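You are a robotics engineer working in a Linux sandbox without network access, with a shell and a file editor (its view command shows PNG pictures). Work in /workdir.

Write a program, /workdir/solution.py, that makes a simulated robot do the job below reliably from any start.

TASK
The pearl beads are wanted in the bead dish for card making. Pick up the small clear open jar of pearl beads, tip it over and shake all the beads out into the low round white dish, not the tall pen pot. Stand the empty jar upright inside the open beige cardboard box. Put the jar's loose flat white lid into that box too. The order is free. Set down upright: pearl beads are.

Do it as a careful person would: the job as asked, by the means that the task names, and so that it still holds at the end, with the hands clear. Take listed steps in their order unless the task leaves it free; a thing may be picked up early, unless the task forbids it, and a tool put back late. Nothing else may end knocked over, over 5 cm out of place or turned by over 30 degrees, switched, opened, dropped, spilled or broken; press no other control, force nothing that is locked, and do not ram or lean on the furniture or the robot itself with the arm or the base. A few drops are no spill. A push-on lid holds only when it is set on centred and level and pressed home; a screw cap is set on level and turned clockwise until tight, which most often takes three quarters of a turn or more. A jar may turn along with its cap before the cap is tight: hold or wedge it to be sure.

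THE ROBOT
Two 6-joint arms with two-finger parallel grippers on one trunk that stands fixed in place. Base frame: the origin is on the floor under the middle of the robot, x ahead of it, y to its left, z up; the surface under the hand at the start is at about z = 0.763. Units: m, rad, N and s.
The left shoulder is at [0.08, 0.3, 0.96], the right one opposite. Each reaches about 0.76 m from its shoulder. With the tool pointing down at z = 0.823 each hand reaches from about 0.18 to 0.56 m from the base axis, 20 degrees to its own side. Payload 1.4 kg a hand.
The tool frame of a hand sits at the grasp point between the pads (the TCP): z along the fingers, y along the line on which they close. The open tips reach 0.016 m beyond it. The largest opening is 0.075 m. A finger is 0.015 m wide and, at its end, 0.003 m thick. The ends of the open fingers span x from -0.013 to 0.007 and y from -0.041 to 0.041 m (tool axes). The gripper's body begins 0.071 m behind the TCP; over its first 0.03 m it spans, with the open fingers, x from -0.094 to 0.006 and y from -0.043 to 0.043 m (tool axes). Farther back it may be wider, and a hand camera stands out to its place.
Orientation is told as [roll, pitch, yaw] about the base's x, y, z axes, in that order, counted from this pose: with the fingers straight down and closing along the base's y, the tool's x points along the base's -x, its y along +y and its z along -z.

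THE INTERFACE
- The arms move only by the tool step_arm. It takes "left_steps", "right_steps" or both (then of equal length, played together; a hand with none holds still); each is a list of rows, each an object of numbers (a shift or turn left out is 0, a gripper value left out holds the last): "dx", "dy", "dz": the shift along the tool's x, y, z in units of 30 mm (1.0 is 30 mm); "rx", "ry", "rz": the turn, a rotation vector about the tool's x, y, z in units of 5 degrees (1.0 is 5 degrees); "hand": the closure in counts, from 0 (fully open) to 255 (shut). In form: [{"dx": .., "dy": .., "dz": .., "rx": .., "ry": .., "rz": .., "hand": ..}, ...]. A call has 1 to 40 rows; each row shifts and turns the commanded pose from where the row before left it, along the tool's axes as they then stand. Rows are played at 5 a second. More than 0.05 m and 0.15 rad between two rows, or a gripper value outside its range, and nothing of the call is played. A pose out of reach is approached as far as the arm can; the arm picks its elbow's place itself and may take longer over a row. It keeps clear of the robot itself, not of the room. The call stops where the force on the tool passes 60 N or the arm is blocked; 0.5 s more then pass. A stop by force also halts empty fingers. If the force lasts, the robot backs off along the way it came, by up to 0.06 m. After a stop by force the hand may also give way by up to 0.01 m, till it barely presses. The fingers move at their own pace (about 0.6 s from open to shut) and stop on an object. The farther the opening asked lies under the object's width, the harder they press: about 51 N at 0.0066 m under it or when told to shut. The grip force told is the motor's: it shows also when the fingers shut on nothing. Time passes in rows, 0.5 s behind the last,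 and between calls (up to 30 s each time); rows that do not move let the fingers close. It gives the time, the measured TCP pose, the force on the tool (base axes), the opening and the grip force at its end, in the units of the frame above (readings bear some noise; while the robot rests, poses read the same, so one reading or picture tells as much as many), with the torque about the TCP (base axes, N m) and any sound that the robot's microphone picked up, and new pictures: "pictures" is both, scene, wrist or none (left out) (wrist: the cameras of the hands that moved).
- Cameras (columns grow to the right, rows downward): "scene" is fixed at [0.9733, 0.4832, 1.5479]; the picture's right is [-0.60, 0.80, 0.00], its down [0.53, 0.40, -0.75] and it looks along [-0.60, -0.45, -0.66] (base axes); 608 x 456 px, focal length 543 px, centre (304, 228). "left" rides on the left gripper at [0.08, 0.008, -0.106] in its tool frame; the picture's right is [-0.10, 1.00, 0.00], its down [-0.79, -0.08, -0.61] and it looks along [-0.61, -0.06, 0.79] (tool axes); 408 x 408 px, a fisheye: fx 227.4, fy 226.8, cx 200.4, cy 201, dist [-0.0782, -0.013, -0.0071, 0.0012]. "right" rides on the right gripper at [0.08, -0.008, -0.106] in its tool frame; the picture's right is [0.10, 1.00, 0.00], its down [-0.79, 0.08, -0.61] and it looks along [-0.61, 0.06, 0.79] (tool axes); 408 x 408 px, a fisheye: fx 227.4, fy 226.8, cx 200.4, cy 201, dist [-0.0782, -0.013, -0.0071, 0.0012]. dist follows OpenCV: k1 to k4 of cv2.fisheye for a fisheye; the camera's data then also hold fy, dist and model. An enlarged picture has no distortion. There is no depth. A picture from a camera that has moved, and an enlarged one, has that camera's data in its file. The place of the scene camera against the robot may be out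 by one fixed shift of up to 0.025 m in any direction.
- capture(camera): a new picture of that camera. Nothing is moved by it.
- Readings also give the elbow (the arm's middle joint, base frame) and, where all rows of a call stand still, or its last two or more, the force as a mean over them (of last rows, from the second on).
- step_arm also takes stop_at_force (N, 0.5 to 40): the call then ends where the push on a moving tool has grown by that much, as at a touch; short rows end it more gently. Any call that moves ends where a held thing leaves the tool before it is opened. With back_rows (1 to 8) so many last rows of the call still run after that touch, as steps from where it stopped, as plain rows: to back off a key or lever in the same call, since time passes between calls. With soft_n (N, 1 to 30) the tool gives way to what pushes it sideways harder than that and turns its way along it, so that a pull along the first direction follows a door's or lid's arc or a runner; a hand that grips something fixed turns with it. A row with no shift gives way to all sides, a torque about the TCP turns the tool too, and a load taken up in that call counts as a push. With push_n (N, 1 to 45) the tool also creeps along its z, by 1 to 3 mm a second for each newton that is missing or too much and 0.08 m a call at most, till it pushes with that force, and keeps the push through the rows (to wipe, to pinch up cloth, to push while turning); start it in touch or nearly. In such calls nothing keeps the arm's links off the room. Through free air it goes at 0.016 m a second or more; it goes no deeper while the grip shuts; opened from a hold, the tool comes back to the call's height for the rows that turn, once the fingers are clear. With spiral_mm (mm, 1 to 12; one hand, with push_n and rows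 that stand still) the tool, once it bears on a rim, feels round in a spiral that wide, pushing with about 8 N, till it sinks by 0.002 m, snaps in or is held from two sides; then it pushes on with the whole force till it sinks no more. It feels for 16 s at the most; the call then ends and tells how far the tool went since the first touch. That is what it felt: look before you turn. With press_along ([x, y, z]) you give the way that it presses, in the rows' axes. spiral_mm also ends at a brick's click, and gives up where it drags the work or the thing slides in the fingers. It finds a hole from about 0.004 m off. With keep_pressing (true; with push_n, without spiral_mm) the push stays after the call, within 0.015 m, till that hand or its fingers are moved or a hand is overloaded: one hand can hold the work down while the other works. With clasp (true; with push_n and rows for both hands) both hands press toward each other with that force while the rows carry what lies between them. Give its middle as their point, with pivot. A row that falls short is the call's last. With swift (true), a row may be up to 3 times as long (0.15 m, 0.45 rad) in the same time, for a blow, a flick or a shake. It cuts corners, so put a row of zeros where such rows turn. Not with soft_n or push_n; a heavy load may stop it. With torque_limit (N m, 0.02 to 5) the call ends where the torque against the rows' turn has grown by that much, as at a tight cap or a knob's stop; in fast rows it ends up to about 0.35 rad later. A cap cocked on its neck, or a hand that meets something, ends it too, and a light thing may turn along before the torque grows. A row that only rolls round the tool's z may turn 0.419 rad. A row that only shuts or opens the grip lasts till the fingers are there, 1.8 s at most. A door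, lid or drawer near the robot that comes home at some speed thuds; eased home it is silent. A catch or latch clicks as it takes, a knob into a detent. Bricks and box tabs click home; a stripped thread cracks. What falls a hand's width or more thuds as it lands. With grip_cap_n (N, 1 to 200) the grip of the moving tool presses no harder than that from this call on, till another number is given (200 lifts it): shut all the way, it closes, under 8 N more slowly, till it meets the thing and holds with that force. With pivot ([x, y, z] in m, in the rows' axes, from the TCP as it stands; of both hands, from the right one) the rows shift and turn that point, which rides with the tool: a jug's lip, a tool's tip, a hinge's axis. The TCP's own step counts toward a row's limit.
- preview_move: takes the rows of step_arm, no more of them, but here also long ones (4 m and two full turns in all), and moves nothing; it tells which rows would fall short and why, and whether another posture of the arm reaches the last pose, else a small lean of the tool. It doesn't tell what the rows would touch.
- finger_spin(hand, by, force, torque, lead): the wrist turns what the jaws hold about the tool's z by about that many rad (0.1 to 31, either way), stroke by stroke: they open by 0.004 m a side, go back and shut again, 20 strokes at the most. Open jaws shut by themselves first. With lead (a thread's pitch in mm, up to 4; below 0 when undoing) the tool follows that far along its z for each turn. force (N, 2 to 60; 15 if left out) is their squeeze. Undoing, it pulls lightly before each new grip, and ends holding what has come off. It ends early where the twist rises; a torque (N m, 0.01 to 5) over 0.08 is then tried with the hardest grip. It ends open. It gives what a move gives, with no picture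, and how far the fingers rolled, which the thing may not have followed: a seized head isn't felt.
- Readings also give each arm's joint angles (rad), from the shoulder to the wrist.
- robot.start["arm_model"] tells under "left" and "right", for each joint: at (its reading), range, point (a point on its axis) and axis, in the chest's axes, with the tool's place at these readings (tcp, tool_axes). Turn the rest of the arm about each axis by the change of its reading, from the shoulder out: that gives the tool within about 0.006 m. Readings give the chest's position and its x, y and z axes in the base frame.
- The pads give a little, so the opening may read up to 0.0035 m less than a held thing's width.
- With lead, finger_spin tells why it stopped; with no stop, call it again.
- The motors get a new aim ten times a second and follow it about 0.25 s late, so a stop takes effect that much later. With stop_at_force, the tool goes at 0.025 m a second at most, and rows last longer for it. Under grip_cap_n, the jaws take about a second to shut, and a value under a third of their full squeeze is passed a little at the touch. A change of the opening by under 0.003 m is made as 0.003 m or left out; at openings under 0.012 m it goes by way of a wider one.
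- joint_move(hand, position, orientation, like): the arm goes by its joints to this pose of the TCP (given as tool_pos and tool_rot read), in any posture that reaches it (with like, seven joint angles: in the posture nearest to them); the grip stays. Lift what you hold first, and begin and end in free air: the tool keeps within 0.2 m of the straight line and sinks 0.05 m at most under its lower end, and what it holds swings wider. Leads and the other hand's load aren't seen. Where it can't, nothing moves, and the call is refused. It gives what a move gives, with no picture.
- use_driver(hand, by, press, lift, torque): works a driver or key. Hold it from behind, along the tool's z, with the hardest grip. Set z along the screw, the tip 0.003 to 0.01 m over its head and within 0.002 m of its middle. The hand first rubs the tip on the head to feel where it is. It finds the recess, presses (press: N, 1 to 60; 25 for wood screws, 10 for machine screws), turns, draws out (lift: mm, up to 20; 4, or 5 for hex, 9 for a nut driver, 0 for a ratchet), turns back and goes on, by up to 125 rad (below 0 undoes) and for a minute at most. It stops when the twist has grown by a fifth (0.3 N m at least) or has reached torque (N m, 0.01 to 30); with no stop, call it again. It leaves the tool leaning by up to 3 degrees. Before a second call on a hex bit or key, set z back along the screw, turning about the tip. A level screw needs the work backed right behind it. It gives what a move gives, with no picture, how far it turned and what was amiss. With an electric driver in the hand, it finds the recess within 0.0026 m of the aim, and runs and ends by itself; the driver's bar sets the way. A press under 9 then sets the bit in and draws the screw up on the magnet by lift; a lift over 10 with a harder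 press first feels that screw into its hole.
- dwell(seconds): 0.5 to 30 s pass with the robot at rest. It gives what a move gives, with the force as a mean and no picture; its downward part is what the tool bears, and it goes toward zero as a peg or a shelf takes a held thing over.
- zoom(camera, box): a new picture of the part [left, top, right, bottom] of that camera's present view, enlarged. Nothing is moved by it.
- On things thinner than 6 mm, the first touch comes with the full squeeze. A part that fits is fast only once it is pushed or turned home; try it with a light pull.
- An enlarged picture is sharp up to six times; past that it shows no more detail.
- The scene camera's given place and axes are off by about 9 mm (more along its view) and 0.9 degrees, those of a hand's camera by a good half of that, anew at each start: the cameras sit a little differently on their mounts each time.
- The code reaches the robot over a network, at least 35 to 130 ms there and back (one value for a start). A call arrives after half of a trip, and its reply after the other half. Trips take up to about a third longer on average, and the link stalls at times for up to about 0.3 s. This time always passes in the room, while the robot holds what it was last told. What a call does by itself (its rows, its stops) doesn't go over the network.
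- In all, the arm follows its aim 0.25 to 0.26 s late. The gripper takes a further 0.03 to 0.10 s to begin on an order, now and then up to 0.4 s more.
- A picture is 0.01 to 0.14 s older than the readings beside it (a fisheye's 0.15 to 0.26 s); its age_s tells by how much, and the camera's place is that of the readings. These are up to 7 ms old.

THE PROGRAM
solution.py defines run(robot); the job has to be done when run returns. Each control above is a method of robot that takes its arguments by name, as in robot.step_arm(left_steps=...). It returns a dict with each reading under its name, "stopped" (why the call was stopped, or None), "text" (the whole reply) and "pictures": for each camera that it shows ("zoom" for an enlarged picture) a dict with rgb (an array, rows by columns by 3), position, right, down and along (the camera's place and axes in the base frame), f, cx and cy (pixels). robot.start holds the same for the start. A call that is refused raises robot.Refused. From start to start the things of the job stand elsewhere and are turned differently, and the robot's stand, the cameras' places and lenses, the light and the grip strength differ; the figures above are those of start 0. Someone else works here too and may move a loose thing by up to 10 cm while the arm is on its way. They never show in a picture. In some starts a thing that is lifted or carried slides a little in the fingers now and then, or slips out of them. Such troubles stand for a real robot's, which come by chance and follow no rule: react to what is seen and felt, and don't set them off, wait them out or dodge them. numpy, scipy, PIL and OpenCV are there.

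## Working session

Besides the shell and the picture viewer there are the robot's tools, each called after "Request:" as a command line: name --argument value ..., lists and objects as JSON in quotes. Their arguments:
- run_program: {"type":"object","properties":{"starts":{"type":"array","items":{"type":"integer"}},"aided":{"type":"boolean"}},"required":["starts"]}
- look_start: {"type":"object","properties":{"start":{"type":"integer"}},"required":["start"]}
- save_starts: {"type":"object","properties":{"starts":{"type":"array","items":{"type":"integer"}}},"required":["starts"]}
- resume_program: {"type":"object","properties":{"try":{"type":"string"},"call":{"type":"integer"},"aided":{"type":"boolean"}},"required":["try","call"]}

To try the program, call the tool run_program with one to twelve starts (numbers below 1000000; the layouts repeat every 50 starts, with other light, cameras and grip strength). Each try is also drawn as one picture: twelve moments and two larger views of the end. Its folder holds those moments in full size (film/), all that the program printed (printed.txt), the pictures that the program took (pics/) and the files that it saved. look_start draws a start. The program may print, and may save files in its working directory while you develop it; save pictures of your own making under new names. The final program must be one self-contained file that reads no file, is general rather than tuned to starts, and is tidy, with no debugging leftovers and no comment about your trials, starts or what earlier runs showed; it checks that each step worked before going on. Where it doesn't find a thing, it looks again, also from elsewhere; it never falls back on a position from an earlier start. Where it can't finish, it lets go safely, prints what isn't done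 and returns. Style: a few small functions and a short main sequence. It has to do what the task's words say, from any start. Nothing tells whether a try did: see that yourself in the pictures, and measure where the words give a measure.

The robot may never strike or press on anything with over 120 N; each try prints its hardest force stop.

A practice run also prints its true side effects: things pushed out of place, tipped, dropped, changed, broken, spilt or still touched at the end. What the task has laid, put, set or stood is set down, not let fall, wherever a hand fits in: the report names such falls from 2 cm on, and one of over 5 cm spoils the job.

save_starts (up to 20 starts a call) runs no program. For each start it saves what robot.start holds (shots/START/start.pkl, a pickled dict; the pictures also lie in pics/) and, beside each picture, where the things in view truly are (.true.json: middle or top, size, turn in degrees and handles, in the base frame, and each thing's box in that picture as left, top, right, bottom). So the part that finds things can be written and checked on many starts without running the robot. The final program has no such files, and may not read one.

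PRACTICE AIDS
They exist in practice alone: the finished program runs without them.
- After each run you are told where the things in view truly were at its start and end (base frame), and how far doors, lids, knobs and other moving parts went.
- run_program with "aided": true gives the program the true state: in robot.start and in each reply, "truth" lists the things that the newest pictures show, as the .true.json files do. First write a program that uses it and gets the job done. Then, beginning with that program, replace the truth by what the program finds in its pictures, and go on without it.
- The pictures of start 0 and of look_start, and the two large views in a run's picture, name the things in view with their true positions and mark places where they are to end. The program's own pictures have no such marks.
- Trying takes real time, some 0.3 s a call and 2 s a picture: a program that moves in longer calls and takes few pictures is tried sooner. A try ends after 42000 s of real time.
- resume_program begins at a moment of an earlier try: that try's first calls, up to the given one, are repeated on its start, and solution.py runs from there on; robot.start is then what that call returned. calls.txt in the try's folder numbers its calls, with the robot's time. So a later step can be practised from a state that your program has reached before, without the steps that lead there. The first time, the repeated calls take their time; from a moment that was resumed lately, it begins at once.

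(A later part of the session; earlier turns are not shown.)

```bash
cd /workdir && cat dev/part_vis.py
```

```text
# ---------------------------------------------------------------- vision
def project(pic, points):
    """Pixel columns and rows of points."""
    x, y, z = np.moveaxis((points - pic["position"]) @ np.array([pic["right"], pic["down"], pic["along"]]).T, -1, 0)
    if "dist" in pic:
        r = np.hypot(x, y) + 1e-9
        angle = np.minimum(np.arctan2(r, z), 1.3)
        scale = angle * np.polyval([*pic["dist"][::-1], 1], angle ** 2) / r
    else:
        scale = 1 / np.maximum(z, 1e-3)
    return pic["cx"] - 0.5 + pic["f"] * scale * x, pic["cy"] - 0.5 + pic.get("fy", pic["f"]) * scale * y


def seen_from(pic, p, R):
    """The same picture with its camera told in the frame (p, R)."""
    return {**pic, "position": (pic["position"] - p) @ R, **{k: pic[k] @ R for k in ("right", "down", "along")}}


def blanked(pic, bodies):
    """The same picture without what lies behind these convex bodies, each given by points."""
    free = np.ones_like(pic["free"])
    for points in bodies:
        cv2.fillConvexPoly(free, cv2.convexHull(np.int32(np.stack(project(pic, points), -1))), 0)
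    return {**pic, "free": pic["free"] * cv2.erode(free, np.ones((7, 7), np.uint8))}


def near_walls(box, eye):
    """The walls of the box that hide some of its inside from the eye, in short pieces."""
    axes, pieces = turn("Z", box[3]), []
    corners = np.array([(1, 1, 0), (-1, 1, 0), (-1, -1, 0), (1, -1, 0), (1, 1, 0)]) * [*BOX_HALF, 0] @ axes.T + box[:3]
    for a, b in zip(corners, corners[1:]):
        if np.cross(b - a, eye - a)[2] < 0:
            foot = np.linspace(a, b, 6)
            pieces += [np.vstack([foot[i:i + 2], foot[i:i + 2] + HEIGHT["box"] * UP]) for i in range(5)]
    return pieces


def sample(image, u, v):
    return cv2.remap(image, np.float32(u), np.float32(v), cv2.INTER_LINEAR)


def edge_field(pic):
    """Thin edges as vectors at twice their direction's angle, of length up to 1 for clear edges."""
    grey = cv2.GaussianBlur(pic["rgb"].mean(2, dtype=np.float32), (0, 0), 0.9)
    gx, gy = cv2.Scharr(grey, -1, 1, 0) / 32, cv2.Scharr(grey, -1, 0, 1) / 32
    ridge = cv2.Canny(np.int16(gx * 100), np.int16(gy * 100), 1, 1, L2gradient=True) > 0
    gx, gy = gx / (grey + 40), gy / (grey + 40)
    strength = np.hypot(gx, gy)
    noise = 0.002 + 4 * np.percentile(strength[grey > 25], 20)
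    weight = ridge * pic.get("free", 1) / (strength ** 2 + noise ** 2)
    return np.float32(np.dstack([gx * gx - gy * gy, 2 * gx * gy]) * weight[..., None])


def polyline(corners, step):
    """Points along a line through corners, each with its direction: (n, 2, 3)."""
    pieces = []
    for a, b in zip(np.array(corners[:-1], float), np.array(corners[1:], float)):
        length = np.linalg.norm(b - a)
        n = max(1, round(length / step))
        pieces += [(a + (b - a) * (i + 0.5) / n, (b - a) / length) for i in range(n)]
    return np.array(pieces)


def arc(radius, z, half=180):
    """An arc about the z axis, centred on the side that faces the camera (+x)."""
    a = np.radians(np.linspace(-half, half, half // 5 + 1))
    return polyline(np.c_[radius * np.cos(a), radius * np.sin(a), z + 0 * a], 1)


def flanks(profile, eye):
    """The two side outlines of a round thing with this (radius, z) profile, seen from eye metres off its axis."""
    a = np.arccos(min(profile[0][0] / eye, 1))
    return np.vstack([polyline([(r * np.cos(a), side * r * np.sin(a), z) for r, z in profile], 0.003) for side in (-1, 1)])


def outline(name, eye):
    """The edges that a thing shows."""
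    if name == "jar":
        return np.vstack([flanks([(0.029, 0.004), (0.029, 0.051), (0.0262, 0.055), (0.0262, 0.066)], eye),
                          arc(0.0258, 0.066), arc(0.028, 0.001, 70)])
    if name == "lid":
        return np.vstack([arc(0.0292, 0.012), arc(0.0297, 0.0, 60)])
    if name == "dish":
        return np.vstack([arc(0.0447, 0.0445), arc(0.0405, 0.0457), arc(0.0385, 0.0365), arc(0.0365, 0.01),
                          arc(0.0428, 0.001, 60), flanks([(0.0425, 0.005), (0.0442, 0.036)], eye)])
    if name == "box":
        corners = np.array([(1, 1), (-1, 1), (-1, -1), (1, -1), (1, 1)]) * (BOX_HALF - 0.001)
        return np.vstack([polyline([(*c, 0.06) for c in corners], 0.01), polyline([(*c, 0) for c in corners], 0.016),
                          *[polyline([(*c, 0), (*c, 0.06)], 0.012) for c in corners[:4]]])
    finger = [(-0.05, 0.039, -0.038), (-0.007, 0.0379, 0.0163), (0.005, 0.0379, 0.0163), (0.005, 0.0408, 0.0163),
              (0.006, 0.0455, -0.012), (0.006, 0.061, -0.05)]
    return np.vstack([polyline([(x, side * y, z) for x, y, z in finger], 0.002) for side in (-1, 1)])


def attitude(pic, name, poses):
    """Rotations for poses (x, y, z, yaw, tilt about x, tilt about y); round things face the camera."""
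    yaw = poses[:, 3]
    if name in RADIUS:
        to_camera = pic["position"] - poses[:, :3]
        yaw = np.degrees(np.arctan2(to_camera[:, 1], to_camera[:, 0]))
    return turn("XYZ", np.c_[poses[:, 4:], yaw])


def in_view(name, points, eye):
    """Which points of a thing are not hidden by its own walls, for each place of the eye in the thing's frame."""
    share = (HEIGHT[name] - points[:, 2]) / np.maximum(eye[..., 2] - points[:, 2], 1e-3)
    crossing = points[:, :2] + share[..., None] * (eye[..., :2] - points[:, :2])
    if name == "box":
        outer_face = (abs(points[:, :2]) > BOX_HALF - 0.002) & (np.sign(points[:, :2]) * eye[..., :2] > BOX_HALF)
        return (abs(crossing) < BOX_HALF).all(-1) | outer_face.any(-1)
    inner, off_axis = np.linalg.norm(points[:, :2], axis=1) < 0.04, np.linalg.norm(crossing, axis=-1)
    return (points[:, 2] > 0.04) | np.where(inner, off_axis < 0.0395, off_axis > 0.046)


def support(pic, field, name, poses, thin=1):
    """For each pose, the share of the thing's outline that lies on edges running the same way."""
    model = outline(name, np.linalg.norm(pic["position"][:2] - poses[:, :2].mean(0)))[::thin]
    R = attitude(pic, name, poses)
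    u, v = project(pic, placed(model[:, 0], poses[:, :3], R))
    du, dv = np.subtract(project(pic, placed(model[:, 0] + 1e-3 * model[:, 1], poses[:, :3], R)), (u, v))
    edge = sample(field, u, v)
    match = np.clip((edge[..., 0] * (dv * dv - du * du) - edge[..., 1] * 2 * du * dv) / (du * du + dv * dv + 1e-9), -1, 1)
    if "free" in pic:
        match += 0.3 * (1 - sample(pic["free"], u, v))
    if name in ("box", "dish"):
        return np.average(match, 1, in_view(name, model[:, 0], (pic["position"] - poses[:, :3])[:, None] @ R))
    return match.mean(1)


def blurred(field, sigma):
    return cv2.GaussianBlur(field, (0, 0), sigma) * (2.5 * sigma)


def fit(pic, field, name, guess, spread):
    """Best pose near guess and its support, by a coarse-to-fine random search. spread: the guess's uncertainty."""
    random, spread = np.random.default_rng(0), np.array(spread, float)
    pixels_per_m = pic["f"] / np.linalg.norm(pic["position"] - guess[:3])
    poses = guess + spread * random.normal(size=(12000, 6))
    for step in 0.3 * 0.68 ** np.arange(9):
        sigma = np.clip(0.6 * step * spread[:2].max() * pixels_per_m, 1.0, 0.003 * pixels_per_m + 1)
        prior = 0.004 * (((poses - guess) / (spread + 1e-9)) ** 2).sum(1)
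        scores = support(pic, blurred(field, sigma), name, poses, 3 if len(poses) > 5000 else 1) - prior
        elite = poses[np.argsort(-scores)[:40]]
        mixed = 0.5 * (elite[random.integers(40, size=1200)] - elite[random.integers(40, size=1200)]) * (step < 0.1)
        poses = np.vstack([elite, np.repeat(elite, 30, 0) + mixed + step * spread * random.normal(size=(1200, 6))])
    best = elite[:8].mean(0) if np.ptp(elite[:8, :3], axis=0).max() < 0.003 else elite[0]
    return best, support(pic, blurred(field, 1.3), name, best[None])[0]


def patch_colour(pic, points, radius):
    """Mean colour and roughness of the picture around points."""
    rgb = np.float32(pic["rgb"]) + 5
    sigma = radius * pic["f"] / np.linalg.norm(points.mean(0) - pic["position"])
    grey = np.log(rgb.mean(2))
    rough = abs(cv2.GaussianBlur(grey, (0, 0), 0.08 * sigma + 0.3) - cv2.GaussianBlur(grey, (0, 0), 0.3 * sigma + 0.6))
    u, v = project(pic, points[:, None])
    return [sample(cv2.GaussianBlur(layer, (0, 0), sigma), u, v)[:, 0] for layer in (rgb, rough)]


def candidates(pic, field, name, area, count=5):
    """The likeliest poses of a thing in an area of the table: its middle and how far it runs in x and y."""
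    step = 0.01 if name == "box" else 0.005
    feet = area[0] + np.array([(x, y, 0) for x in np.arange(-area[1], area[1], step) for y in np.arange(-area[2], area[2], step)])
    colour, rough = patch_colour(pic, feet + (0.05 if name == "box" else 0.015) * UP, 0.012)
    lit = colour.mean(1) > 0.6 * np.percentile(colour.mean(1), 90)
    tint = np.log(colour[:, 0] / (colour[:, 2] + 1e-3) + 1e-3)
    tint -= np.median(tint[lit])
    poses = np.pad(feet, ((0, 0), (0, 3)))
    if name == "box":
        poses = np.vstack([poses[(tint > 0.1) & (rough < 0.04)] + [0, 0, 0, yaw, 0, 0] for yaw in range(0, 180, 6)])
    else:
        poses = poses[(abs(tint) < 0.2) & (colour.mean(1) > 20)]
    if not len(poses):
        return []
    soft = blurred(field, max(1.0, 0.45 * step * pic["f"] / np.linalg.norm(pic["position"] - feet.mean(0))))
    scores = np.concatenate([support(pic, soft, name, part, 2) for part in np.array_split(poses, len(poses) // 8000 + 1)])
    found = []
    while len(found) < count and scores.max() > 0:
        found.append(poses[scores.argmax()])
        scores[np.linalg.norm(poses[:, :2] - found[-1][:2], axis=1) < 0.025] = 0
    return found


def bead_likeness(pic):
    """How much the low corner of the tipped jar looks as if a bead lay there. The camera is told in the jar's frame."""
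    centres = np.array([r * turn("Z", a)[:, 0] + z * UP for r in np.arange(0.019, 0.0255, 0.001)
                        for a in np.arange(-70, 71, 1.5) for z in np.arange(0.005, 0.0115, 0.0005)])
    u, v = project(pic, centres[:, None])
    radius = pic["f"] * BEAD_RADIUS / np.linalg.norm(centres - pic["position"], axis=1)[:, None]
    a = np.linspace(0, 2 * np.pi, 24, endpoint=False)
    edge = sample(blurred(edge_field(pic), 0.8), u + radius * np.cos(a), v + radius * np.sin(a))
    return (edge[..., 0] * np.cos(2 * a) + edge[..., 1] * np.sin(2 * a)).mean(1).max()
```

```bash
cd /workdir && cat dev/part_ctl.py
```

```text
# ---------------------------------------------------------------- the arms
class Trouble(Exception):
    """A step did not work."""


class Arm:
    """One arm, with its camera and what it holds."""

    def __init__(self, robot, hand):
        self.robot, self.hand, self.reading = robot, hand, robot.start
        self.held, self.hold, self.camera_error = None, None, np.zeros(3)

    def read(self, key):
        return self.reading[f"{self.hand}_{key}"]

    def pose(self):
        return np.array(self.read("tool_pos")), Rotation.from_euler("xyz", self.read("tool_rot")).as_matrix() @ FINGERS_DOWN

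    def held_frame(self):
        """Foot and axes of the held thing."""
        p, R = self.pose()
        axes = R @ self.hold[1].T
        return p - axes @ self.hold[0], axes

    def holding_pose(self, foot, heading):
        axes = turn("Z", heading)
        return foot[:3] + axes @ self.hold[0], axes @ self.hold[1]

    def lean(self):
        """Which of the LEANS the fingers have against the held thing."""
        return abs(LEANS - np.degrees(np.arccos(-self.hold[1][2, 2]))).argmin()

    def play(self, rows, **options):
        for i in range(0, len(rows), 40):
            least = FIRM if self.read("grip_width") > FIRM else EMPTY
            self.reading = self.robot.step_arm(**{f"{self.hand}_steps": rows[i:i + 40]}, **options)
            if self.held and self.read("grip_width") <= least:
                raise Trouble(f"the {self.held} slipped")
            if self.reading["stopped"]:
                raise Trouble(f"the {self.hand} arm stopped: {self.reading['stopped']}")

    def follow(self, poses):
        (p, R), rows = self.pose(), []
        for next_p, next_R in poses:
            step = [*((next_p - p) @ R / 0.03), *Rotation.from_matrix(R.T @ next_R).as_rotvec(degrees=True) / 5]
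            n = int(max(np.linalg.norm(step[:3]), np.linalg.norm(step[3:])) / 1.62) + 1
            rows += [dict(zip(("dx", "dy", "dz", "rx", "ry", "rz"), (float(s) / n for s in step)))] * n
            p, R = next_p, next_R
        self.play(rows)

    def go(self, p, R, step=0.03, within=0.01):
        """Moves in a line, gently at both ends, and makes up for what the soft joints fall short."""
        shortfalls = []
        while len(shortfalls) < 4:
            here, axes = self.pose()
            first, last = (Rotation.from_matrix(M @ FINGERS_DOWN).as_euler("xyz") for M in (axes, R))
            n = int(1.57 * max(np.linalg.norm(p - here) / step, np.linalg.norm(last - first) / 0.13)) + 1
            shares = 0.5 - 0.5 * np.cos(np.pi * np.arange(1, n + 1) / n)
            self.follow([(here + s * (p - here), Rotation.from_euler("xyz", first + s * (last - first)).as_matrix() @ FINGERS_DOWN)
                         for s in shares])
            shortfalls.append(p - self.pose()[0])
            if np.linalg.norm(shortfalls[-1]) < within:
                return
            if np.linalg.norm(sum(shortfalls[1:]) / FRICTION_PLAY) > 1:  # held up by something: ease off
                return self.follow([(self.pose()[0] - sum(shortfalls[1:]), R)])

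    def go_near(self, p, R, **options):
        """Goes to p, or to the nearest place at that height that the arm reaches."""
        shifts = np.arange(-0.1, 0.101, 0.0025)
        ends = p + shifts[:, None] * turn("Z", bearing(self.hand, p))[:, 0]
        self.go(ends[(np.minimum(joint_room(self.hand, ends, R), 0.015) - 0.2 * abs(shifts)).argmax()], R, **options)

    def lower(self, height, doubt):
        """Lowers the hand gently till it is borne; false if that is not within doubt of height."""
        while self.pose()[0][2] > height - doubt:
            p, R = self.pose()
            self.play([{}] * 5, push_n=2, press_along=[float(a) for a in -UP @ R])
            if p[2] - self.pose()[0][2] < 0.003:
                return abs(p[2] - height) < doubt
        return False

    def fingers(self, opening):
        self.play([{"hand": round(255 * (1 - opening / 0.075))}] * 2)

    def picture(self, blank_held=True):
        """The hand's view, from where its camera truly sits, with the hand and its load blanked out."""
        pic, (p, R) = self.robot.capture(camera=self.hand)["pictures"][self.hand], self.pose()
        pic["position"] = pic["position"] - R @ self.camera_error
        free = cv2.circle(np.zeros(pic["rgb"].shape[:2], np.float32), (round(pic["cx"]), round(pic["cy"])), VIEW_RADIUS, 1, -1)
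        balls = hand_shape(self.read("grip_width"))
        balls = balls[balls[:, 2] > -0.1]
        parts = [balls[balls[:, 1] > 0.025], balls[balls[:, 1] < -0.025], balls[balls[:, 2] < -0.07]]
        parts += [held_shape(self.held, self.hold)] if self.held and blank_held else []
        return blanked({**pic, "free": free}, [placed(part, p, R) for part in parts])

    def calibrate(self):
        """Finds how the camera sits on its mount, by the open fingers."""
        pic = seen_from(self.robot.capture(camera=self.hand)["pictures"][self.hand], *self.pose())
        pose, share = fit(pic, edge_field(pic), "fingers", np.zeros(6), [0.005, 0.005, 0.005, 0, 0, 0])
        if share > SEEN:
            self.camera_error = pose[:3]


def park(arm, wide=False):
    """Takes a hand up and out of the way, with what it holds upright."""
    p, R = arm.pose()
    if p[2] < 0.89:
        arm.go_near(p + (0.9 - p[2]) * way_out(R), R, step=0.015)
    heading = np.sign(BASES[arm.hand][1]) * (72 if wide else 35)
    place = BASES[arm.hand] + turn("Z", heading) @ ([0.36, 0, -0.02] if wide else [0.24, 0, 0.02])
    R = turn("Z", heading) @ (arm.hold[1] if arm.held else FINGERS_DOWN)
    arm.go(place + (0.1 if wide else 0.24) * (R[:, 2] + UP) * [1, 1, -0.4], R, 0.045, 0.03)


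def look_at(arms, point, view=0):
    """Takes a free hand to where its camera looks down on a point, and returns that arm. Views differ in their side."""
    free = [arm for arm in arms if not arm.held]
    arm = min(free, key=lambda arm: np.linalg.norm(point - BASES[arm.hand]))
    aside = 40 * view * np.sign(BASES[arm.hand][1])
    R = grip_pose("lid", point, bearing(arm.hand, point) - aside, LEANS)[1]
    p = point + (0.14 + 0.03 * abs(view)) * UP - 0.09 * R[..., 2] * [1, 1, 0]
    i = np.minimum(joint_room(arm.hand, p, R), 0.1).argmax()
    for other in arms:
        if other is not arm:
            park(other)
    arm.go(p[i], R[i], 0.04)
    return arm


# ---------------------------------------------------------------- finding things
class Table:
    """What is known of the things. A place is (x, y, z of the foot, yaw), as the arms reckon."""

    def __init__(self):
        self.world, self.spots, self.beads_left, self.pours = {}, None, True, 0
        self.scene_error, self.landmark, self.ruled_out, self.unchecked = np.zeros(3), None, {}, set()

    @property
    def full(self):
        """Whether the jar is still to be poured from."""
        return self.beads_left and self.pours < 4

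    def note(self, name, place):
        """Takes a new place for a thing; the box takes along what is in it."""
        if name == "box" and name in self.world:
            old = self.world[name]
            yaw = (place[3] - old[3] + 90) % 180 - 90
            for other in ("jar", "lid"):
                if in_box(other, self.world):
                    self.world[other][:3] = place[:3] + turn("Z", yaw) @ (self.world[other] - old)[:3]
            place = np.r_[place[:3], old[3] + yaw]
        self.world[name] = place[:4].copy()

    def shift(self, by):
        """Follows the arms' own error of position, which is the same for all things near by."""
        self.scene_error += by
        for place in [*self.world.values(), *self.spots]:
            place[:3] += by


def spread_of(name, doubt, tilt):
    return [doubt, doubt, min(doubt, 0.011), 3.5 * (name == "box"), tilt, tilt]


def close_up(robot, pic, name, guess):
    """Fits a thing in an enlarged part of the scene picture."""
    u, v = project(pic, guess[:3] + HEIGHT[name] / 2 * UP)
    half = max(38, (0.17 if name == "box" else 0.075) * pic["f"] / np.linalg.norm(guess[:3] - pic["position"]))
    rows, columns = pic["rgb"].shape[:2]
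    if not (0 < u < columns and 0 < v < rows):
        return guess, 0
    box = np.clip([u - half, v - half, u + half, v + half], 0, [columns, rows] * 2)
    zoom = robot.zoom(camera="scene", box=[int(b) for b in box])["pictures"]["zoom"]
    return fit(zoom, edge_field(zoom), name, guess, spread_of(name, 0.01, 0))


def survey(robot, table, names, found):
    """Adds the things that the scene camera shows to found, at the places that it tells."""
    pic = robot.capture(camera="scene")["pictures"]["scene"]
    field = edge_field(pic)

    def on_table(pose):
        ray = pose[:3] - pic["position"]
        return np.r_[pic["position"] + ray * (WORK_AREA[0][2] - pic["position"][2]) / ray[2], pose[3]]

    for name in names:
        guesses, last = candidates(pic, field, name, WORK_AREA), None
        if name in table.world:
            last = np.r_[table.world[name] - np.r_[table.scene_error, 0], 0, 0]
            guesses.append(last)
        taken = {**found, name: table.ruled_out[name]} if name in table.ruled_out else found
        options = sorted((fit(pic, field, name, guess, spread_of(name, 0.005, 0)) for guess in guesses), key=lambda o: -o[1])
        best = SEEN
        for guess in [guess for guess, _ in options if distance(guess[:3] + 0.005 * UP, taken) > 0.012][:3]:
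            pose, share = close_up(robot, pic, name, guess)
            moved = last is not None and np.linalg.norm((on_table(pose) - last[:4])[:2]) > 0.03
            if share > (SURE if moved else best):
                best, found[name] = share, on_table(pose)
            if best > SURE:
                break


def sight(arm, pic, name, place, doubt):
    """Pose and support of a thing within about doubt of place, in the hand's picture. Its tilt is the hand's error."""
    field, tcp = edge_field(pic), arm.pose()[0]
    pose, share = fit(pic, field, name, np.r_[place[:4], 0, 0], spread_of(name, doubt, 3))
    if name == "dish":  # its rings can be taken for one another, which puts it too far or too near
        ray = np.r_[pose[:3] + HEIGHT[name] * UP - pic["position"], 0, 0, 0]
        pose, share = max((fit(pic, field, name, pose * [1, 1, 1, 0, 0, 0] + k * ray, spread_of(name, 0.003, 2.5))
                           for k in (-0.2, -0.1, 0, 0.1)), key=lambda o: o[1] - 2 * abs(o[0][2] - place[2]) - 6e-4 * o[0][4:] @ o[0][4:])
    return np.r_[tcp + (pose[:3] - tcp) @ turn("XY", pose[4:]), pose[3:]], share


def search(arm, pic, name, area):
    """The same for a thing anywhere in an area."""
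    options = [sight(arm, pic, name, guess, 0.01) for guess in candidates(pic, edge_field(pic), name, area, 4)]
    return max(options, key=lambda o: o[1], default=(None, 0))


def look_around(robot, arms, table):
    """Finds what stands on the table: by the scene camera, again with the arms farther off, then by the hands."""
    held, world, found = [arm.held for arm in arms], table.world, {}
    names = [name for name in ("box", "dish", "jar", "lid") if name not in held and not in_box(name, world)]
    for wide in (False, True):
        if any(name not in found and not (wide and name in world) for name in names):
            for arm in arms:
                park(arm, wide)
            survey(robot, table, [name for name in names if name not in found], found)
    if table.landmark in found:
        table.shift((world[table.landmark] - found[table.landmark])[:3] - table.scene_error)
    table.landmark = None
    for name, place in found.items():
        table.note(name, place + np.r_[table.scene_error, 0])
    lookouts = [world["box"][:3]] if "box" in world else []
    for point in lookouts + [WORK_AREA[0] + [x, y, 0] for x, y in ((0, 0.12), (-0.08, 0.32), (0.1, -0.05), (-0.08, -0.28))]:
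        missing = [name for name in names if name not in world]
        if missing:
            arm = look_at(arms, point)
            pic = arm.picture()
            for name in missing:
                place, share = search(arm, pic, name, (point, 0.2, 0.2))
                if share > SURE:
                    table.note(name, place)
    if any(name not in world for name in names):
        table.ruled_out.clear()
        raise Trouble("not found: " + ", ".join(name for name in names if name not in world))
    if table.spots is None:
        table.spots = spots_between(world)


def home_in(arm, table, name, doubt):
    """Measures a thing's place with the hand's camera, and returns the vertical as that camera sees it."""
    pic, old = arm.picture(), table.world[name].copy()
    place, share = sight(arm, pic, name, old, doubt)
    if share < SURE and doubt > 0.01:
        place, share = max((place, share), search(arm, pic, name, (old[:3], 0.13, 0.13)), key=lambda o: o[1])
    if share < SEEN:
        if doubt > 0.01:
            table.ruled_out[name] = table.world.pop(name) - np.r_[table.scene_error, 0]
        raise Trouble(f"the {name} is not where it was")
    if np.linalg.norm(place[:2] - old[:2]) > 0.03:
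        table.note(name, place)
        table.landmark = name
        raise Trouble(f"the {name} stands elsewhere")
    table.shift(place[:3] - old[:3])
    table.note(name, place)
    return turn("XY", place[4:])[:, 2]


def check_hold(arm):
    """Looks whether the held thing has slid in the fingers, and follows it."""
    pic = seen_from(arm.picture(blank_held=False), *arm.held_frame())
    field = edge_field(pic)
    _, unmoved = fit(pic, field, arm.held, np.zeros(6), [0.0012, 0.001, 0.001, 0, 1.2, 2.5])
    pose, moved = fit(pic, field, arm.held, np.zeros(6), [0.006, 0.001, 0.006, 0, 1.2, 5])
    if moved > unmoved + 0.02 + 5 * np.linalg.norm(pose[:3]) + 0.006 * abs(pose[5]):
        tilt = turn("XY", pose[4:])
        arm.hold = (arm.hold[0] - pose[:3]) @ tilt, tilt.T @ arm.hold[1] if abs(pose[5]) > 8 else arm.hold[1]


# ---------------------------------------------------------------- handling
def pick(arms, table, name):
    """Picks a thing up, with the hand and grip that suit what follows, and returns that arm."""
    world = table.world
    margin, hand, lean = plan_grip(name, world, table.spots, table.full)
    arm = next(arm for arm in arms if arm.hand == hand)
    for other in arms:
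        if other is not arm:
            park(other)

    def best_grip():
        margins, headings = rate_grips(hand, name, [world[name]], world)
        return margins[0, lean], headings[0, lean]

    p, R = grip_pose(name, world[name][:3], best_grip()[1], LEANS[lean])
    arm.go_near(p + (HOVER + 0.01) * way_out(R), R, step=0.035)
    vertical = home_in(arm, table, name, 0.02)
    margin, heading = best_grip()
    if margin < -0.008:
        table.landmark = name
        raise Trouble(f"no safe grip on the {name}")
    axes = turn("Z", heading)
    levelling = axes @ turn("X", -np.degrees(vertical @ axes[:, 1])) @ axes.T
    grip, R = grip_pose(name, np.zeros(3), heading, LEANS[lean])
    arm.go_near(world[name][:3] + grip + HOVER * way_out(R), levelling @ R, step=0.02)
    for rise, doubt in ((0.017 + HEIGHT[name] / 2, 0.008), (0.006, 0.004)):
        arm.go(world[name][:3] + grip + rise * way_out(R), levelling @ R, 0.012, 0.003)
        home_in(arm, table, name, doubt)
    arm.go(world[name][:3] + grip, levelling @ R, 0.008, 0.002)
    p, R = arm.pose()
    if np.linalg.norm(world[name][:3] + grip - p) > 0.012:
        raise Trouble(f"the hand does not get to the {name}")
    arm.fingers(0)
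    if not FIRM < arm.read("grip_width") < 0.063:
        raise Trouble(f"the fingers missed the {name}")
    arm.held, arm.hold = name, ((p - world[name][:3]) @ axes * [1, 0, 1], axes.T @ levelling.T @ R)
    arm.go_near(p + HOVER * way_out(R), R, step=0.012)
    check_hold(arm)
    return arm


def let_go(arm):
    """Opens the fingers a little, draws them up and away, and opens them fully."""
    arm.held = None
    arm.fingers(0.069)
    p, R = arm.pose()
    arm.go_near(p + HOVER * way_out(R), R, step=0.012)
    arm.fingers(0.075)


def set_down(arm, table, spot, heading, doubt):
    """Sets the held thing on a spot, feeling for the surface."""
    p, R = arm.holding_pose(spot, heading)
    arm.go_near(p + HOVER * way_out(R), R, within=0.005)
    arm.go(p + 0.06 * way_out(R), R, 0.012, 0.003)
    arm.go(p + doubt * UP, R, 0.012, 0.006)
    if not arm.lower(p[2], doubt):
        raise Trouble(f"the {arm.held} does not come to rest where it should")
    table.world[arm.held] = np.r_[arm.held_frame()[0], 0]
    let_go(arm)


def put(arm, table):
    """Sets the held thing into the box, or on the way to its aim where a new grip is needed."""
    name, world = arm.held, table.world
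    margin, spot, heading = plan_put(arm.hand, arm.lean(), name, world, table.spots, table.full)
    if in_box(name, {**world, name: spot}):
        p, R = arm.holding_pose(spot, heading)
        arm.go_near(p + HOVER * way_out(R) + 0.02 * UP - 0.1 * R[:, 2] * [1, 1, 0], R)
        check_hold(arm)
        home_in(arm, table, "box", 0.015)
        margin, spot, heading = plan_put(arm.hand, arm.lean(), name, world, table.spots, table.full)
    if margin < -0.008:
        raise Trouble(f"no safe place for the {name}")
    set_down(arm, table, spot, heading, 0.018 if in_box(name, {**world, name: spot}) else 0.028)
    if in_box(name, world):
        table.unchecked.add(name)
    else:
        home_in(arm, table, name, 0.008)


def put_aside(arm, table):
    """Sets the held thing on the nearest free place of the table, however it hangs in the fingers."""
    below = np.r_[arm.held_frame()[0][:2], table.spots[0, 2]]
    spots = np.vstack([table.spots, table.world[arm.held][:3]])
    margins, headings = rate_table(arm.held, table.world, spots, {hand: 1 for hand in BASES})[1][arm.hand]
    i = (np.minimum(margins[:, arm.lean()], 0.015) - 0.04 * np.linalg.norm(spots - below, axis=1)).argmax()
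    set_down(arm, table, spots[i], headings[i, arm.lean()], 0.045)


def tip_back(arm, poses):
    """Rights the jar along the pouring path, so that the lip stays over the dish while beads may still come."""
    p, R = arm.pose()
    i = np.argmax([np.trace(axes.T @ R) for _, axes in poses])
    rises = np.interp(POUR_TILTS, [0, 90, 130], [0.02, 0.01, 0])[:, None] * UP
    arm.follow([(q + p - poses[i][0] + rises[k], axes) for k, (q, axes) in enumerate(poses[:i + 1])][::-1])


def pour(arm, table):
    """Tips the jar out over the dish, shakes it, and looks whether a bead is left."""
    _, toward, spin = plan_pour(arm.hand, table.world, arm.hold)
    look, ahead = LOOK_TILT // 5, turn("Z", toward)[:, 0]

    def path(shift=0):
        p, R, _ = pour_poses(table.world, arm.hold, toward, spin)
        return list(zip(p[:, 0] + shift, R[:, 0]))

    poses = path(beyond_dish(toward))
    arm.go(*poses[0], 0.02)
    try:
        arm.follow(poses[1:look + 1])
        check_hold(arm)
        for doubt in (0.02, 0.007):
            arm.go(*path(beyond_dish(toward))[look], 0.012)
            home_in(arm, table, "dish", doubt)
        poses = path()
        if min(joint_room(arm.hand, *pose) for pose in poses[look:]) < 0:
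            raise Trouble("the arm can't follow this pour")
        arm.go(*poses[look], 0.012, 0.004)
        arm.follow(poses[look + 1:look + 4])
        for pose in poses[look + 4:]:
            arm.go(*pose, 0.005, 0.005)
        p, R = poses[-1]
        for swing in np.array([0.01, 0.012, 0.014]) + 0.002 * min(table.pours, 2):
            arm.go(p, R, 0.005, 0.005)
            arm.follow([(p + swing * ahead, R), (p - swing * ahead, R)] * 3 + [(p, R)])
        arm.follow(path(0.006 * UP)[-2:look + 3:-1])
        check_hold(arm)
        table.beads_left = bead_likeness(seen_from(arm.picture(blank_held=False), *arm.held_frame())) > 0.4
        table.pours += 1
    finally:
        if arm.read("grip_width") > EMPTY:
            tip_back(arm, path())


def can_pour(arm, table):
    """Whether the present grip serves for pouring about as well as a new one would."""
    margin = plan_pour(arm.hand, table.world, arm.hold)[0]
    return margin >= AMPLE or margin + 0.004 >= plan_put(arm.hand, arm.lean(), "jar", table.world, table.spots, True)[0]


def check_places(arms, table):
    """Looks where the things are that left the hand in or over the box; what is not seen there is looked for anew."""
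    world = table.world
    for view in (0, 1, -1):
        if table.unchecked:
            arm = look_at(arms, world["box"][:3], view)
            home_in(arm, table, "box", 0.015)
            pic = arm.picture()
            pic = blanked(pic, near_walls(world["box"], pic["position"]))
            for name in list(table.unchecked):
                place, share = sight(arm, pic, name, world[name], 0.012)
                if share > SEEN:
                    table.note(name, place)
                    table.unchecked.remove(name)
            park(arm)
    for name in table.unchecked:
        del world[name]
    table.unchecked.clear()


def recover(arms, table):
    """Opens the fingers that hold nothing, and sets down what is no longer held firmly."""
    for arm in arms:
        arm.reading = arm.robot.dwell(seconds=0.5)
        if arm.held and arm.read("grip_width") <= EMPTY:
            table.world[arm.held] = np.r_[arm.held_frame()[0][:2], table.spots[0, 2], 0]
            if in_box(arm.held, table.world):
                table.unchecked.add(arm.held)
            arm.held = None
        if not arm.held:
            arm.fingers(0.075)
        elif arm.read("grip_width") <= FIRM:
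            put_aside(arm, table)


def next_step(robot, arms, table):
    """Takes the lid, or else the jar, one move nearer to its end."""
    look_around(robot, arms, table)
    if not table.unchecked:
        arm = next((arm for arm in arms if arm.held), None) or pick(arms, table, "jar" if in_box("lid", table.world) else "lid")
        while arm.held == "jar" and table.full and can_pour(arm, table):
            pour(arm, table)
        put(arm, table)
    check_places(arms, table)


def give_up(arms, table):
    """Sets down what is still held, and takes the hands away."""
    for arm in arms:
        if arm.held:
            put_aside(arm, table)
        park(arm)


def attempt(robot, step, *arguments):
    """Runs a step, and tells whether it went without trouble."""
    try:
        step(*arguments)
        return True
    except (Trouble, robot.Refused) as trouble:
        print("Trouble:", trouble)
        return False


def run(robot):
    arms, table = [Arm(robot, hand) for hand in BASES], Table()

    def boxed(name):
        return in_box(name, table.world) and name not in table.unchecked and name not in [arm.held for arm in arms]

    for arm in arms:
        arm.calibrate()
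    for _ in range(14):
        if not attempt(robot, next_step, robot, arms, table):
            attempt(robot, recover, arms, table)
        if boxed("lid") and boxed("jar"):
            break
    else:
        attempt(robot, give_up, arms, table)
    for job, done in (("emptying the jar into the dish", not table.beads_left),
                      ("standing the jar in the box", boxed("jar")), ("putting the lid into the box", boxed("lid"))):
        if not done:
            print("Not done:", job)
```

```bash
cd /workdir && cat dev/hooks.py; cat dev/build.sh; cat dev/ed.py; cat dev/su2.sh; cat dev/bd.py; cat dev/q14.py; cat dev/sp.py
```

```text
# ================= development hooks
import pickle, traceback, time, sys
LOG, LINES, ARMS, LIPS = [], [], [], []
STATE = dict(truth={}, reading=None, call=0)
_NAMES = {'pearl beads jar': 'jar', 'bead dish': 'dish', 'jar lid': 'lid', 'card box': 'box'}
np.set_printoptions(precision=3, suppress=True, linewidth=200)
_print = print
def say(*a, loud=False):
    line = f"#{STATE['call']} " + ' '.join(str(x) for x in a); LINES.append(('! ' if loud else '  ') + line)
    if loud: _print(line[:150])
def print(*a): say(*a, loud=True)
def mm(v): return np.round(np.asarray(v, float) * 1000).astype(int).tolist()
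def true_place(n):
    t = STATE['truth'].get(n)
    return t and np.array([*t['centre'][:2], t['foot_top_z'][0]])
class _Spy:
    def __init__(s, r): s._r = r; s.start = r.start; s.Refused = r.Refused; s._note(r.start)
    def _note(s, r):
        if 'left_tool_pos' in r: STATE['reading'] = {k: v for k, v in r.items() if k not in ('pictures', 'text', 'truth')}
        for t in r.get('truth', []):
            if t['name'] in _NAMES and 'centre' in t:
                n = _NAMES[t['name']]; old = STATE['truth'].get(n); STATE['truth'][n] = t
                if old and np.linalg.norm(np.subtract(old['centre'], t['centre'])) > 0.0025 and not any(a.held == n for a in ARMS):
                    say('[truth]', n, 'moved by', mm(np.subtract(t['centre'], old['centre'])), 'tilt', t.get('tilt'))
    def __getattr__(s, k):
        f = getattr(s._r, k)
        def g(*a, **kw):
            r = f(*a, **kw); STATE['call'] += 1; s._note(r)
            if r.get('stopped') and 'stop_at_force' not in kw: say('[stopped]', r['stopped'])
            for line in r.get('text', '').split('\n'):
                if 'sound' in line or 'heard' in line or 'micro' in line or 'short' in line: say('[text]', line[:200])
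            if k == 'step_arm': LOG.append(dict(kind='move', id=STATE['call'], reading=STATE['reading'], kw=kw))
            if 'pictures' in r and r['pictures'] and k in ('capture', 'zoom'):
                for p in r['pictures'].values(): p['id'] = STATE['call']; LOG.append(dict(kind='pic', pic=dict(p), id=STATE['call'], reading=STATE['reading'], truth=dict(STATE['truth']), holds={a.hand: a.hold for a in ARMS if a.held}))
            return r
        return g
def wrap(owner, name):
    def deco(g):
        old = owner[name] if isinstance(owner, dict) else getattr(owner, name)
        new = lambda *a, **k: g(old, *a, **k)
        owner.__setitem__(name, new) if isinstance(owner, dict) else setattr(owner, name, new)
    return deco
G = globals()
@wrap(Arm, '__init__')
def _(old, s, *a): old(s, *a); ARMS.append(s)
def callers():
    return [f.name for f in traceback.extract_stack() if f.name not in ('_', '<lambda>', '<genexpr>', '<listcomp>', 'callers')][::-1]
@wrap(G, 'fit')
def _(old, pic, field, name, guess, spread):
    pose, share = old(pic, field, name, guess, spread); who = callers()[:3]
    LOG.append(dict(kind='fit', who=who[0], by=who, id=pic.get('id'), cam={k: v for k, v in pic.items() if k not in ('rgb', 'free')}, free=np.packbits(pic['free'] > 0.5) if 'free' in pic else None,
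                    name=name, guess=np.array(guess), spread=spread, pose=pose, share=share, truth=dict(STATE['truth']), reading=STATE['reading']))
    if who[0] != 'survey' and 'search' not in who and not (name == 'dish' and spread[0] == 0.003):
        t = true_place(name); off = f'off {mm(pose[:3] - t)}' if t is not None and who[0] in ('close_up', 'sight') else ''
        say('<'.join(who), name, f'{share:.2f} d={mm((pose - guess)[:3])} {np.round(pose[3:], 1)}', off)
    return pose, share
@wrap(G, 'sight')
def _(old, arm, pic, name, place, doubt):
    r = old(arm, pic, name, place, doubt); t = true_place(name)
    if name == 'dish' or 'search' in callers()[:2]: say('  =>', callers()[1], name, round(r[1], 2), 'd', mm(r[0][:3] - place[:3]), 'off', t is not None and mm(r[0][:3] - t))
    return r
@wrap(Arm, 'fingers')
def _(old, s, o):
    old(s, o); say(f"t={s.reading['time_s']} fingers {s.hand} {o} w={s.read('grip_width')} F={s.read('contact_force')}")
@wrap(Arm, 'follow')
def _(old, s, poses):
    room = joint_room(s.hand, np.array([p for p, R in poses]), np.array([R for p, R in poses]))
    if room.min() < -0.02: say('[reach]', '<'.join(callers()[:3]), s.hand, np.round(room.min(), 2), 'end', np.round(room[-1], 2))
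    old(s, poses)
    if 'pour' in callers()[:2] and s.held == 'jar' and STATE['truth']:
        j, d, ax = STATE['truth']['jar'], STATE['truth']['dish'], s.held_frame()[1][:, 2]; a = np.radians(j['tilt']); u = ax * [1, 1, 0] / (np.hypot(*ax[:2]) + 1e-9)
        lip = np.subtract(j['centre'], d['centre']) + 0.033 * (u * np.sin(a) + UP * np.cos(a)) + 0.025 * (u * np.cos(a) - UP * np.sin(a)) - 0.023 * UP
        if j['tilt'] > 85: LIPS.append((j['tilt'], *mm([lip @ u, lip @ np.cross(UP, u), lip[2]])))
@wrap(Arm, 'go')
def _(old, s, p, R, step=0.03, within=0.01):
    old(s, p, R, step, within)
    if callers()[0] == 'pour' and any(abs(np.degrees(np.arccos((R @ s.hold[1].T)[2, 2])) - t) < 1 for t in (80, 90, 100)):
        s.robot.zoom(camera=s.hand, box=[125, 155, 275, 305]); LOG[-1]['aim'] = TABLES[0].world['dish'].copy()
    if np.linalg.norm(s.pose()[0] - p) > within + 0.004: say('[unmet]', callers()[0], mm(s.pose()[0] - p), 'F', s.read('contact_force'))
@wrap(Arm, 'lower')
def _(old, s, h, d):
    z = s.pose()[0][2]; r = old(s, h, d)
    say('lower', s.held, 'dz', mm(s.pose()[0][2] - z), 'vs expected', mm(s.pose()[0][2] - h), r, 'F', s.read('contact_force'), 'true over table', STATE['truth'] and mm(true_place(s.held)[2] - true_place('dish')[2]), 'tilt', STATE['truth'].get(s.held, {}).get('tilt'))
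    return r
@wrap(G, 'check_hold')
def _(old, s):
    h = s.hold; old(s)
    if h is not s.hold: say('[slid]', s.held, mm(h[0] - s.hold[0]), 'tilt', np.round(np.degrees(np.arccos(-s.hold[1][2, 2]) - np.arccos(-h[1][2, 2])), 1))
    if STATE['truth']:
        t = STATE['truth'][s.held]; f, ax = s.held_frame(); say('  hold', s.held, 'bel-true', mm(f + ax[:, 2] * HEIGHT[s.held] / 2 - t['centre']), 'tilt bel', round(np.degrees(np.arccos(ax[2, 2]))), 'true', t.get('tilt'))
TABLES = []
@wrap(Table, '__init__')
def _(old, s): old(s); TABLES.append(s)
for _n in ('plan_grip', 'plan_put'):
    @wrap(G, _n)
    def _(old, *a, _n=_n):
        r = old(*a); say(_n, [x for x in a if isinstance(x, str)], mm(r[0]), *r[1:]); return r
@wrap(G, 'pour')
def _(old, arm, table):
    say('POUR', arm.hand, table.pours, plan_pour(arm.hand, table.world, arm.hold))
    try: return old(arm, table)
    finally: say('LIPS', [min(LIPS, key=lambda l: abs(l[0] - t)) for t in (100, 115, 130)] if LIPS else ''); LIPS.clear()
@wrap(G, 'bead_likeness')
def _(old, pic):
    r = old(pic); say('bead likeness', round(float(r), 2)); LOG.append(dict(kind='bead', id=pic['id'], cam={k: v for k, v in pic.items() if k not in ('rgb', 'free')}, value=r)); return r
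@wrap(G, 'run')
def _(old, robot):
    spy = _Spy(robot)
    try:
        old(spy); pic = spy.capture(camera='scene')['pictures']['scene']
        for n in ('jar', 'dish'):
            if n in TABLES[0].world:
                u, v = project(pic, TABLES[0].world[n][:3] - TABLES[0].scene_error + 0.03 * UP); u, v = int(np.clip(u, 45, 563)), int(np.clip(v, 45, 411))
                cv2.imwrite(f'end_{n}.png', spy.zoom(camera='scene', box=[u - 45, v - 45, u + 45, v + 45])['pictures']['zoom']['rgb'][..., ::-1])
    except Exception: _print(traceback.format_exc()[-900:]); LINES.append(traceback.format_exc())
    for e in LOG:
        if e['kind'] == 'pic': e['pic']['rgb'] = cv2.imencode('.png', e['pic']['rgb'])[1]
    pickle.dump(LOG, open('log.pkl', 'wb')); open('detail.txt', 'w').write('\n'.join(LINES) + '\n')
cd /workdir; cat dev/part_plan.py dev/part_vis.py dev/part_ctl.py > dev/clean.py; cat dev/clean.py dev/hooks.py > solution.py; python -c "import ast;ast.parse(open('solution.py').read())"
def rep(f,*pairs):
    s=open('dev/'+f).read()
    for a,b in zip(pairs[::2],pairs[1::2]):
        assert s.count(a)==1,(s.count(a),a)
        s=s.replace(a,b)
    open('dev/'+f,'w').write(s)
def between(f,a,b,new):
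    s=open('dev/'+f).read(); i=s.index(a); j=s.index(b,i) if b else len(s)
    open('dev/'+f,'w').write(s[:i]+new+s[j:])
cd /workdir; bash dev/su.sh runs/$1_* | grep -v "reach\]\|text\]\|lower " | sed 's/\[truth\] //; s/ moved by//; s/ tilt 0$//; s/Trouble: the //; s/bead likeness/b/' | tr '\n' ' ' | sed 's/== runs/\n/g'; echo; grep -c "reach\]" runs/$1_*/detail.txt | grep -v ":0" | tr '\n' ' '; grep -h "lower " runs/$1_*/detail.txt | sed 's/ F \[[^]]*\]//' | awk '{printf "%s %s/%s/%s; ", substr($3,1,1),$8,$13,$15}'
exec(open('dev/lg.py').read())
ims=[]
for run in sys.argv[1:]:
    _,B=load(run,'bead')
    for b in B:
        u,v=project(b['pic'],np.array([0,0,0.03])); u,v=int(u),int(v); im=b['pic']['rgb'][max(0,v-92):v+68,u-70:u+70,::-1]
        im=cv2.resize(np.uint8(np.clip(im*(150/np.median(im)),0,255)),(168,192)); cv2.putText(im,f"{run.split('start')[1]} {b['value']:.2f}",(2,186),0,0.5,(0,255,255),1); ims.append(im)
cv2.imwrite('dev/out/s.png',mont(ims,10))
exec(open('dev/mk.py').read())
def samples(pattern):
    for run in sorted(glob.glob(pattern)):
        pics,fits=load(run)
        for i,e in pics.items():
            if 'aim' not in e: continue
            a=mock(pics,fits,i); p,R=a.pose(); pic=dict(e['pic']); pic['position']=pic['position']-R@a.camera_error
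            balls=hand_shape(a.read('grip_width')); balls=balls[balls[:,2]>-0.1]
            parts=[balls[balls[:,1]>0.025],balls[balls[:,1]<-0.025],balls[balls[:,2]<-0.07]]
            pic=blanked({**pic,'free':np.ones(pic['rgb'].shape[:2],np.float32)},[placed(b,p,R) for b in parts])
            f,ax=a.held_frame(); z=ax[:,2]; u=z*[1,1,0]/np.hypot(*z[:2]); t=np.arccos(z[2]); B=np.array([u,np.cross(UP,u),UP])
            lip=f+0.066*z+0.025*(u*np.cos(t)-UP*np.sin(t))
            j,d=e['truth']['jar'],e['truth']['dish']; q=np.radians(j['tilt'])
            tl=np.subtract(j['centre'],d['centre'])+0.033*(u*np.sin(q)+UP*np.cos(q))+0.025*(u*np.cos(q)-UP*np.sin(q))+0.023*UP
            yield dict(run=run[5:],i=i,arm=a,pic=pic,aim=e['aim'],true=lip-tl,B=B,tilt=round(np.degrees(t)),lip=lip)
def overlay(pic,name,pose):
    im=np.uint8(255*(pic['rgb'][...,::-1]/255.)**0.6*(0.7+0.3*pic['free'][...,None])).copy()
    m=outline(name,np.linalg.norm(pic['position'][:2]-pose[:2]))[:,0]; R=attitude(pic,name,pose[None])
    m=m[in_view(name,m,(pic['position']-pose[None,:3])[:,None]@R)[0]]
    for x,y in zip(*project(pic,placed(m,pose[:3],R[0]))): cv2.circle(im,(int(round(x)),int(round(y))),1,(0,0,255),-1)
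    return im
if __name__=='__main__':
    ims=[]
    for s in samples('runs/024_*'):
        pose,sh=fit(s['pic'],edge_field(s['pic']),'dish',np.r_[s['aim'],0,0],[.007,.007,.006,0,2,2])
        print(s['run'][9:],s['tilt'],f'{sh:.2f}','prior',mm(s['B']@(s['aim'][:3]-s['true'])),'fit',mm(s['B']@(pose[:3]+0.06*(turn('XY',pose[4:])[:,2]-UP)-s['true'])),end=' | ' if s['tilt']<95 else '\n')
        if 85<s['tilt']<95: ims.append(overlay(s['pic'],'dish',pose)[30:,40:-40])
    cv2.imwrite('dev/out/s.png',mont(ims,5))
exec(open('dev/lg.py').read())
# final scene picture with specks that were not there at the first survey; usage: sp.py runs...
ims=[]
for run in sys.argv[1:]:
    pics,_=load(run); S=[e['pic'] for e in pics.values() if e['pic']['rgb'].shape==(456,608,3) and abs(e['pic']['cx']-304)<30 and e['pic']['f']<900]
    def speck(p):
        g=np.log(p['rgb'].mean(2,dtype=np.float32)+10); g=cv2.GaussianBlur(g,(0,0),0.8); return g-cv2.medianBlur(np.uint8(g*40),11)/40.-0.0125
    a,b=speck(S[0]),speck(S[-1]); d=cv2.GaussianBlur(abs(b),(0,0),1.2)-cv2.dilate(cv2.GaussianBlur(abs(a),(0,0),1.2),np.ones((5,5)))
    n,lab,st,cen=cv2.connectedComponentsWithStats(np.uint8(d>0.022)); im=S[-1]['rgb'][...,::-1].copy(); k=0
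    busy=cv2.GaussianBlur(np.float32(abs(b)>0.05),(0,0),7)
    for (x,y,w,h,ar),c in zip(st[1:],cen[1:]):
        if 2<ar<60 and max(w,h)<10 and busy[int(c[1]),int(c[0])]<0.12: cv2.circle(im,(int(c[0]),int(c[1])),11,(0,0,255),1); k+=1
    cv2.putText(im,run[5:],(5,20),0,0.6,(0,255,255),2); ims.append(im if len(sys.argv)<8 else cv2.resize(im,None,fx=0.8,fy=0.8,interpolation=cv2.INTER_AREA)); print(run,k,end='; ')
cv2.imwrite('dev/out/s.png',mont(ims,3 if len(ims)<7 else 4))
```

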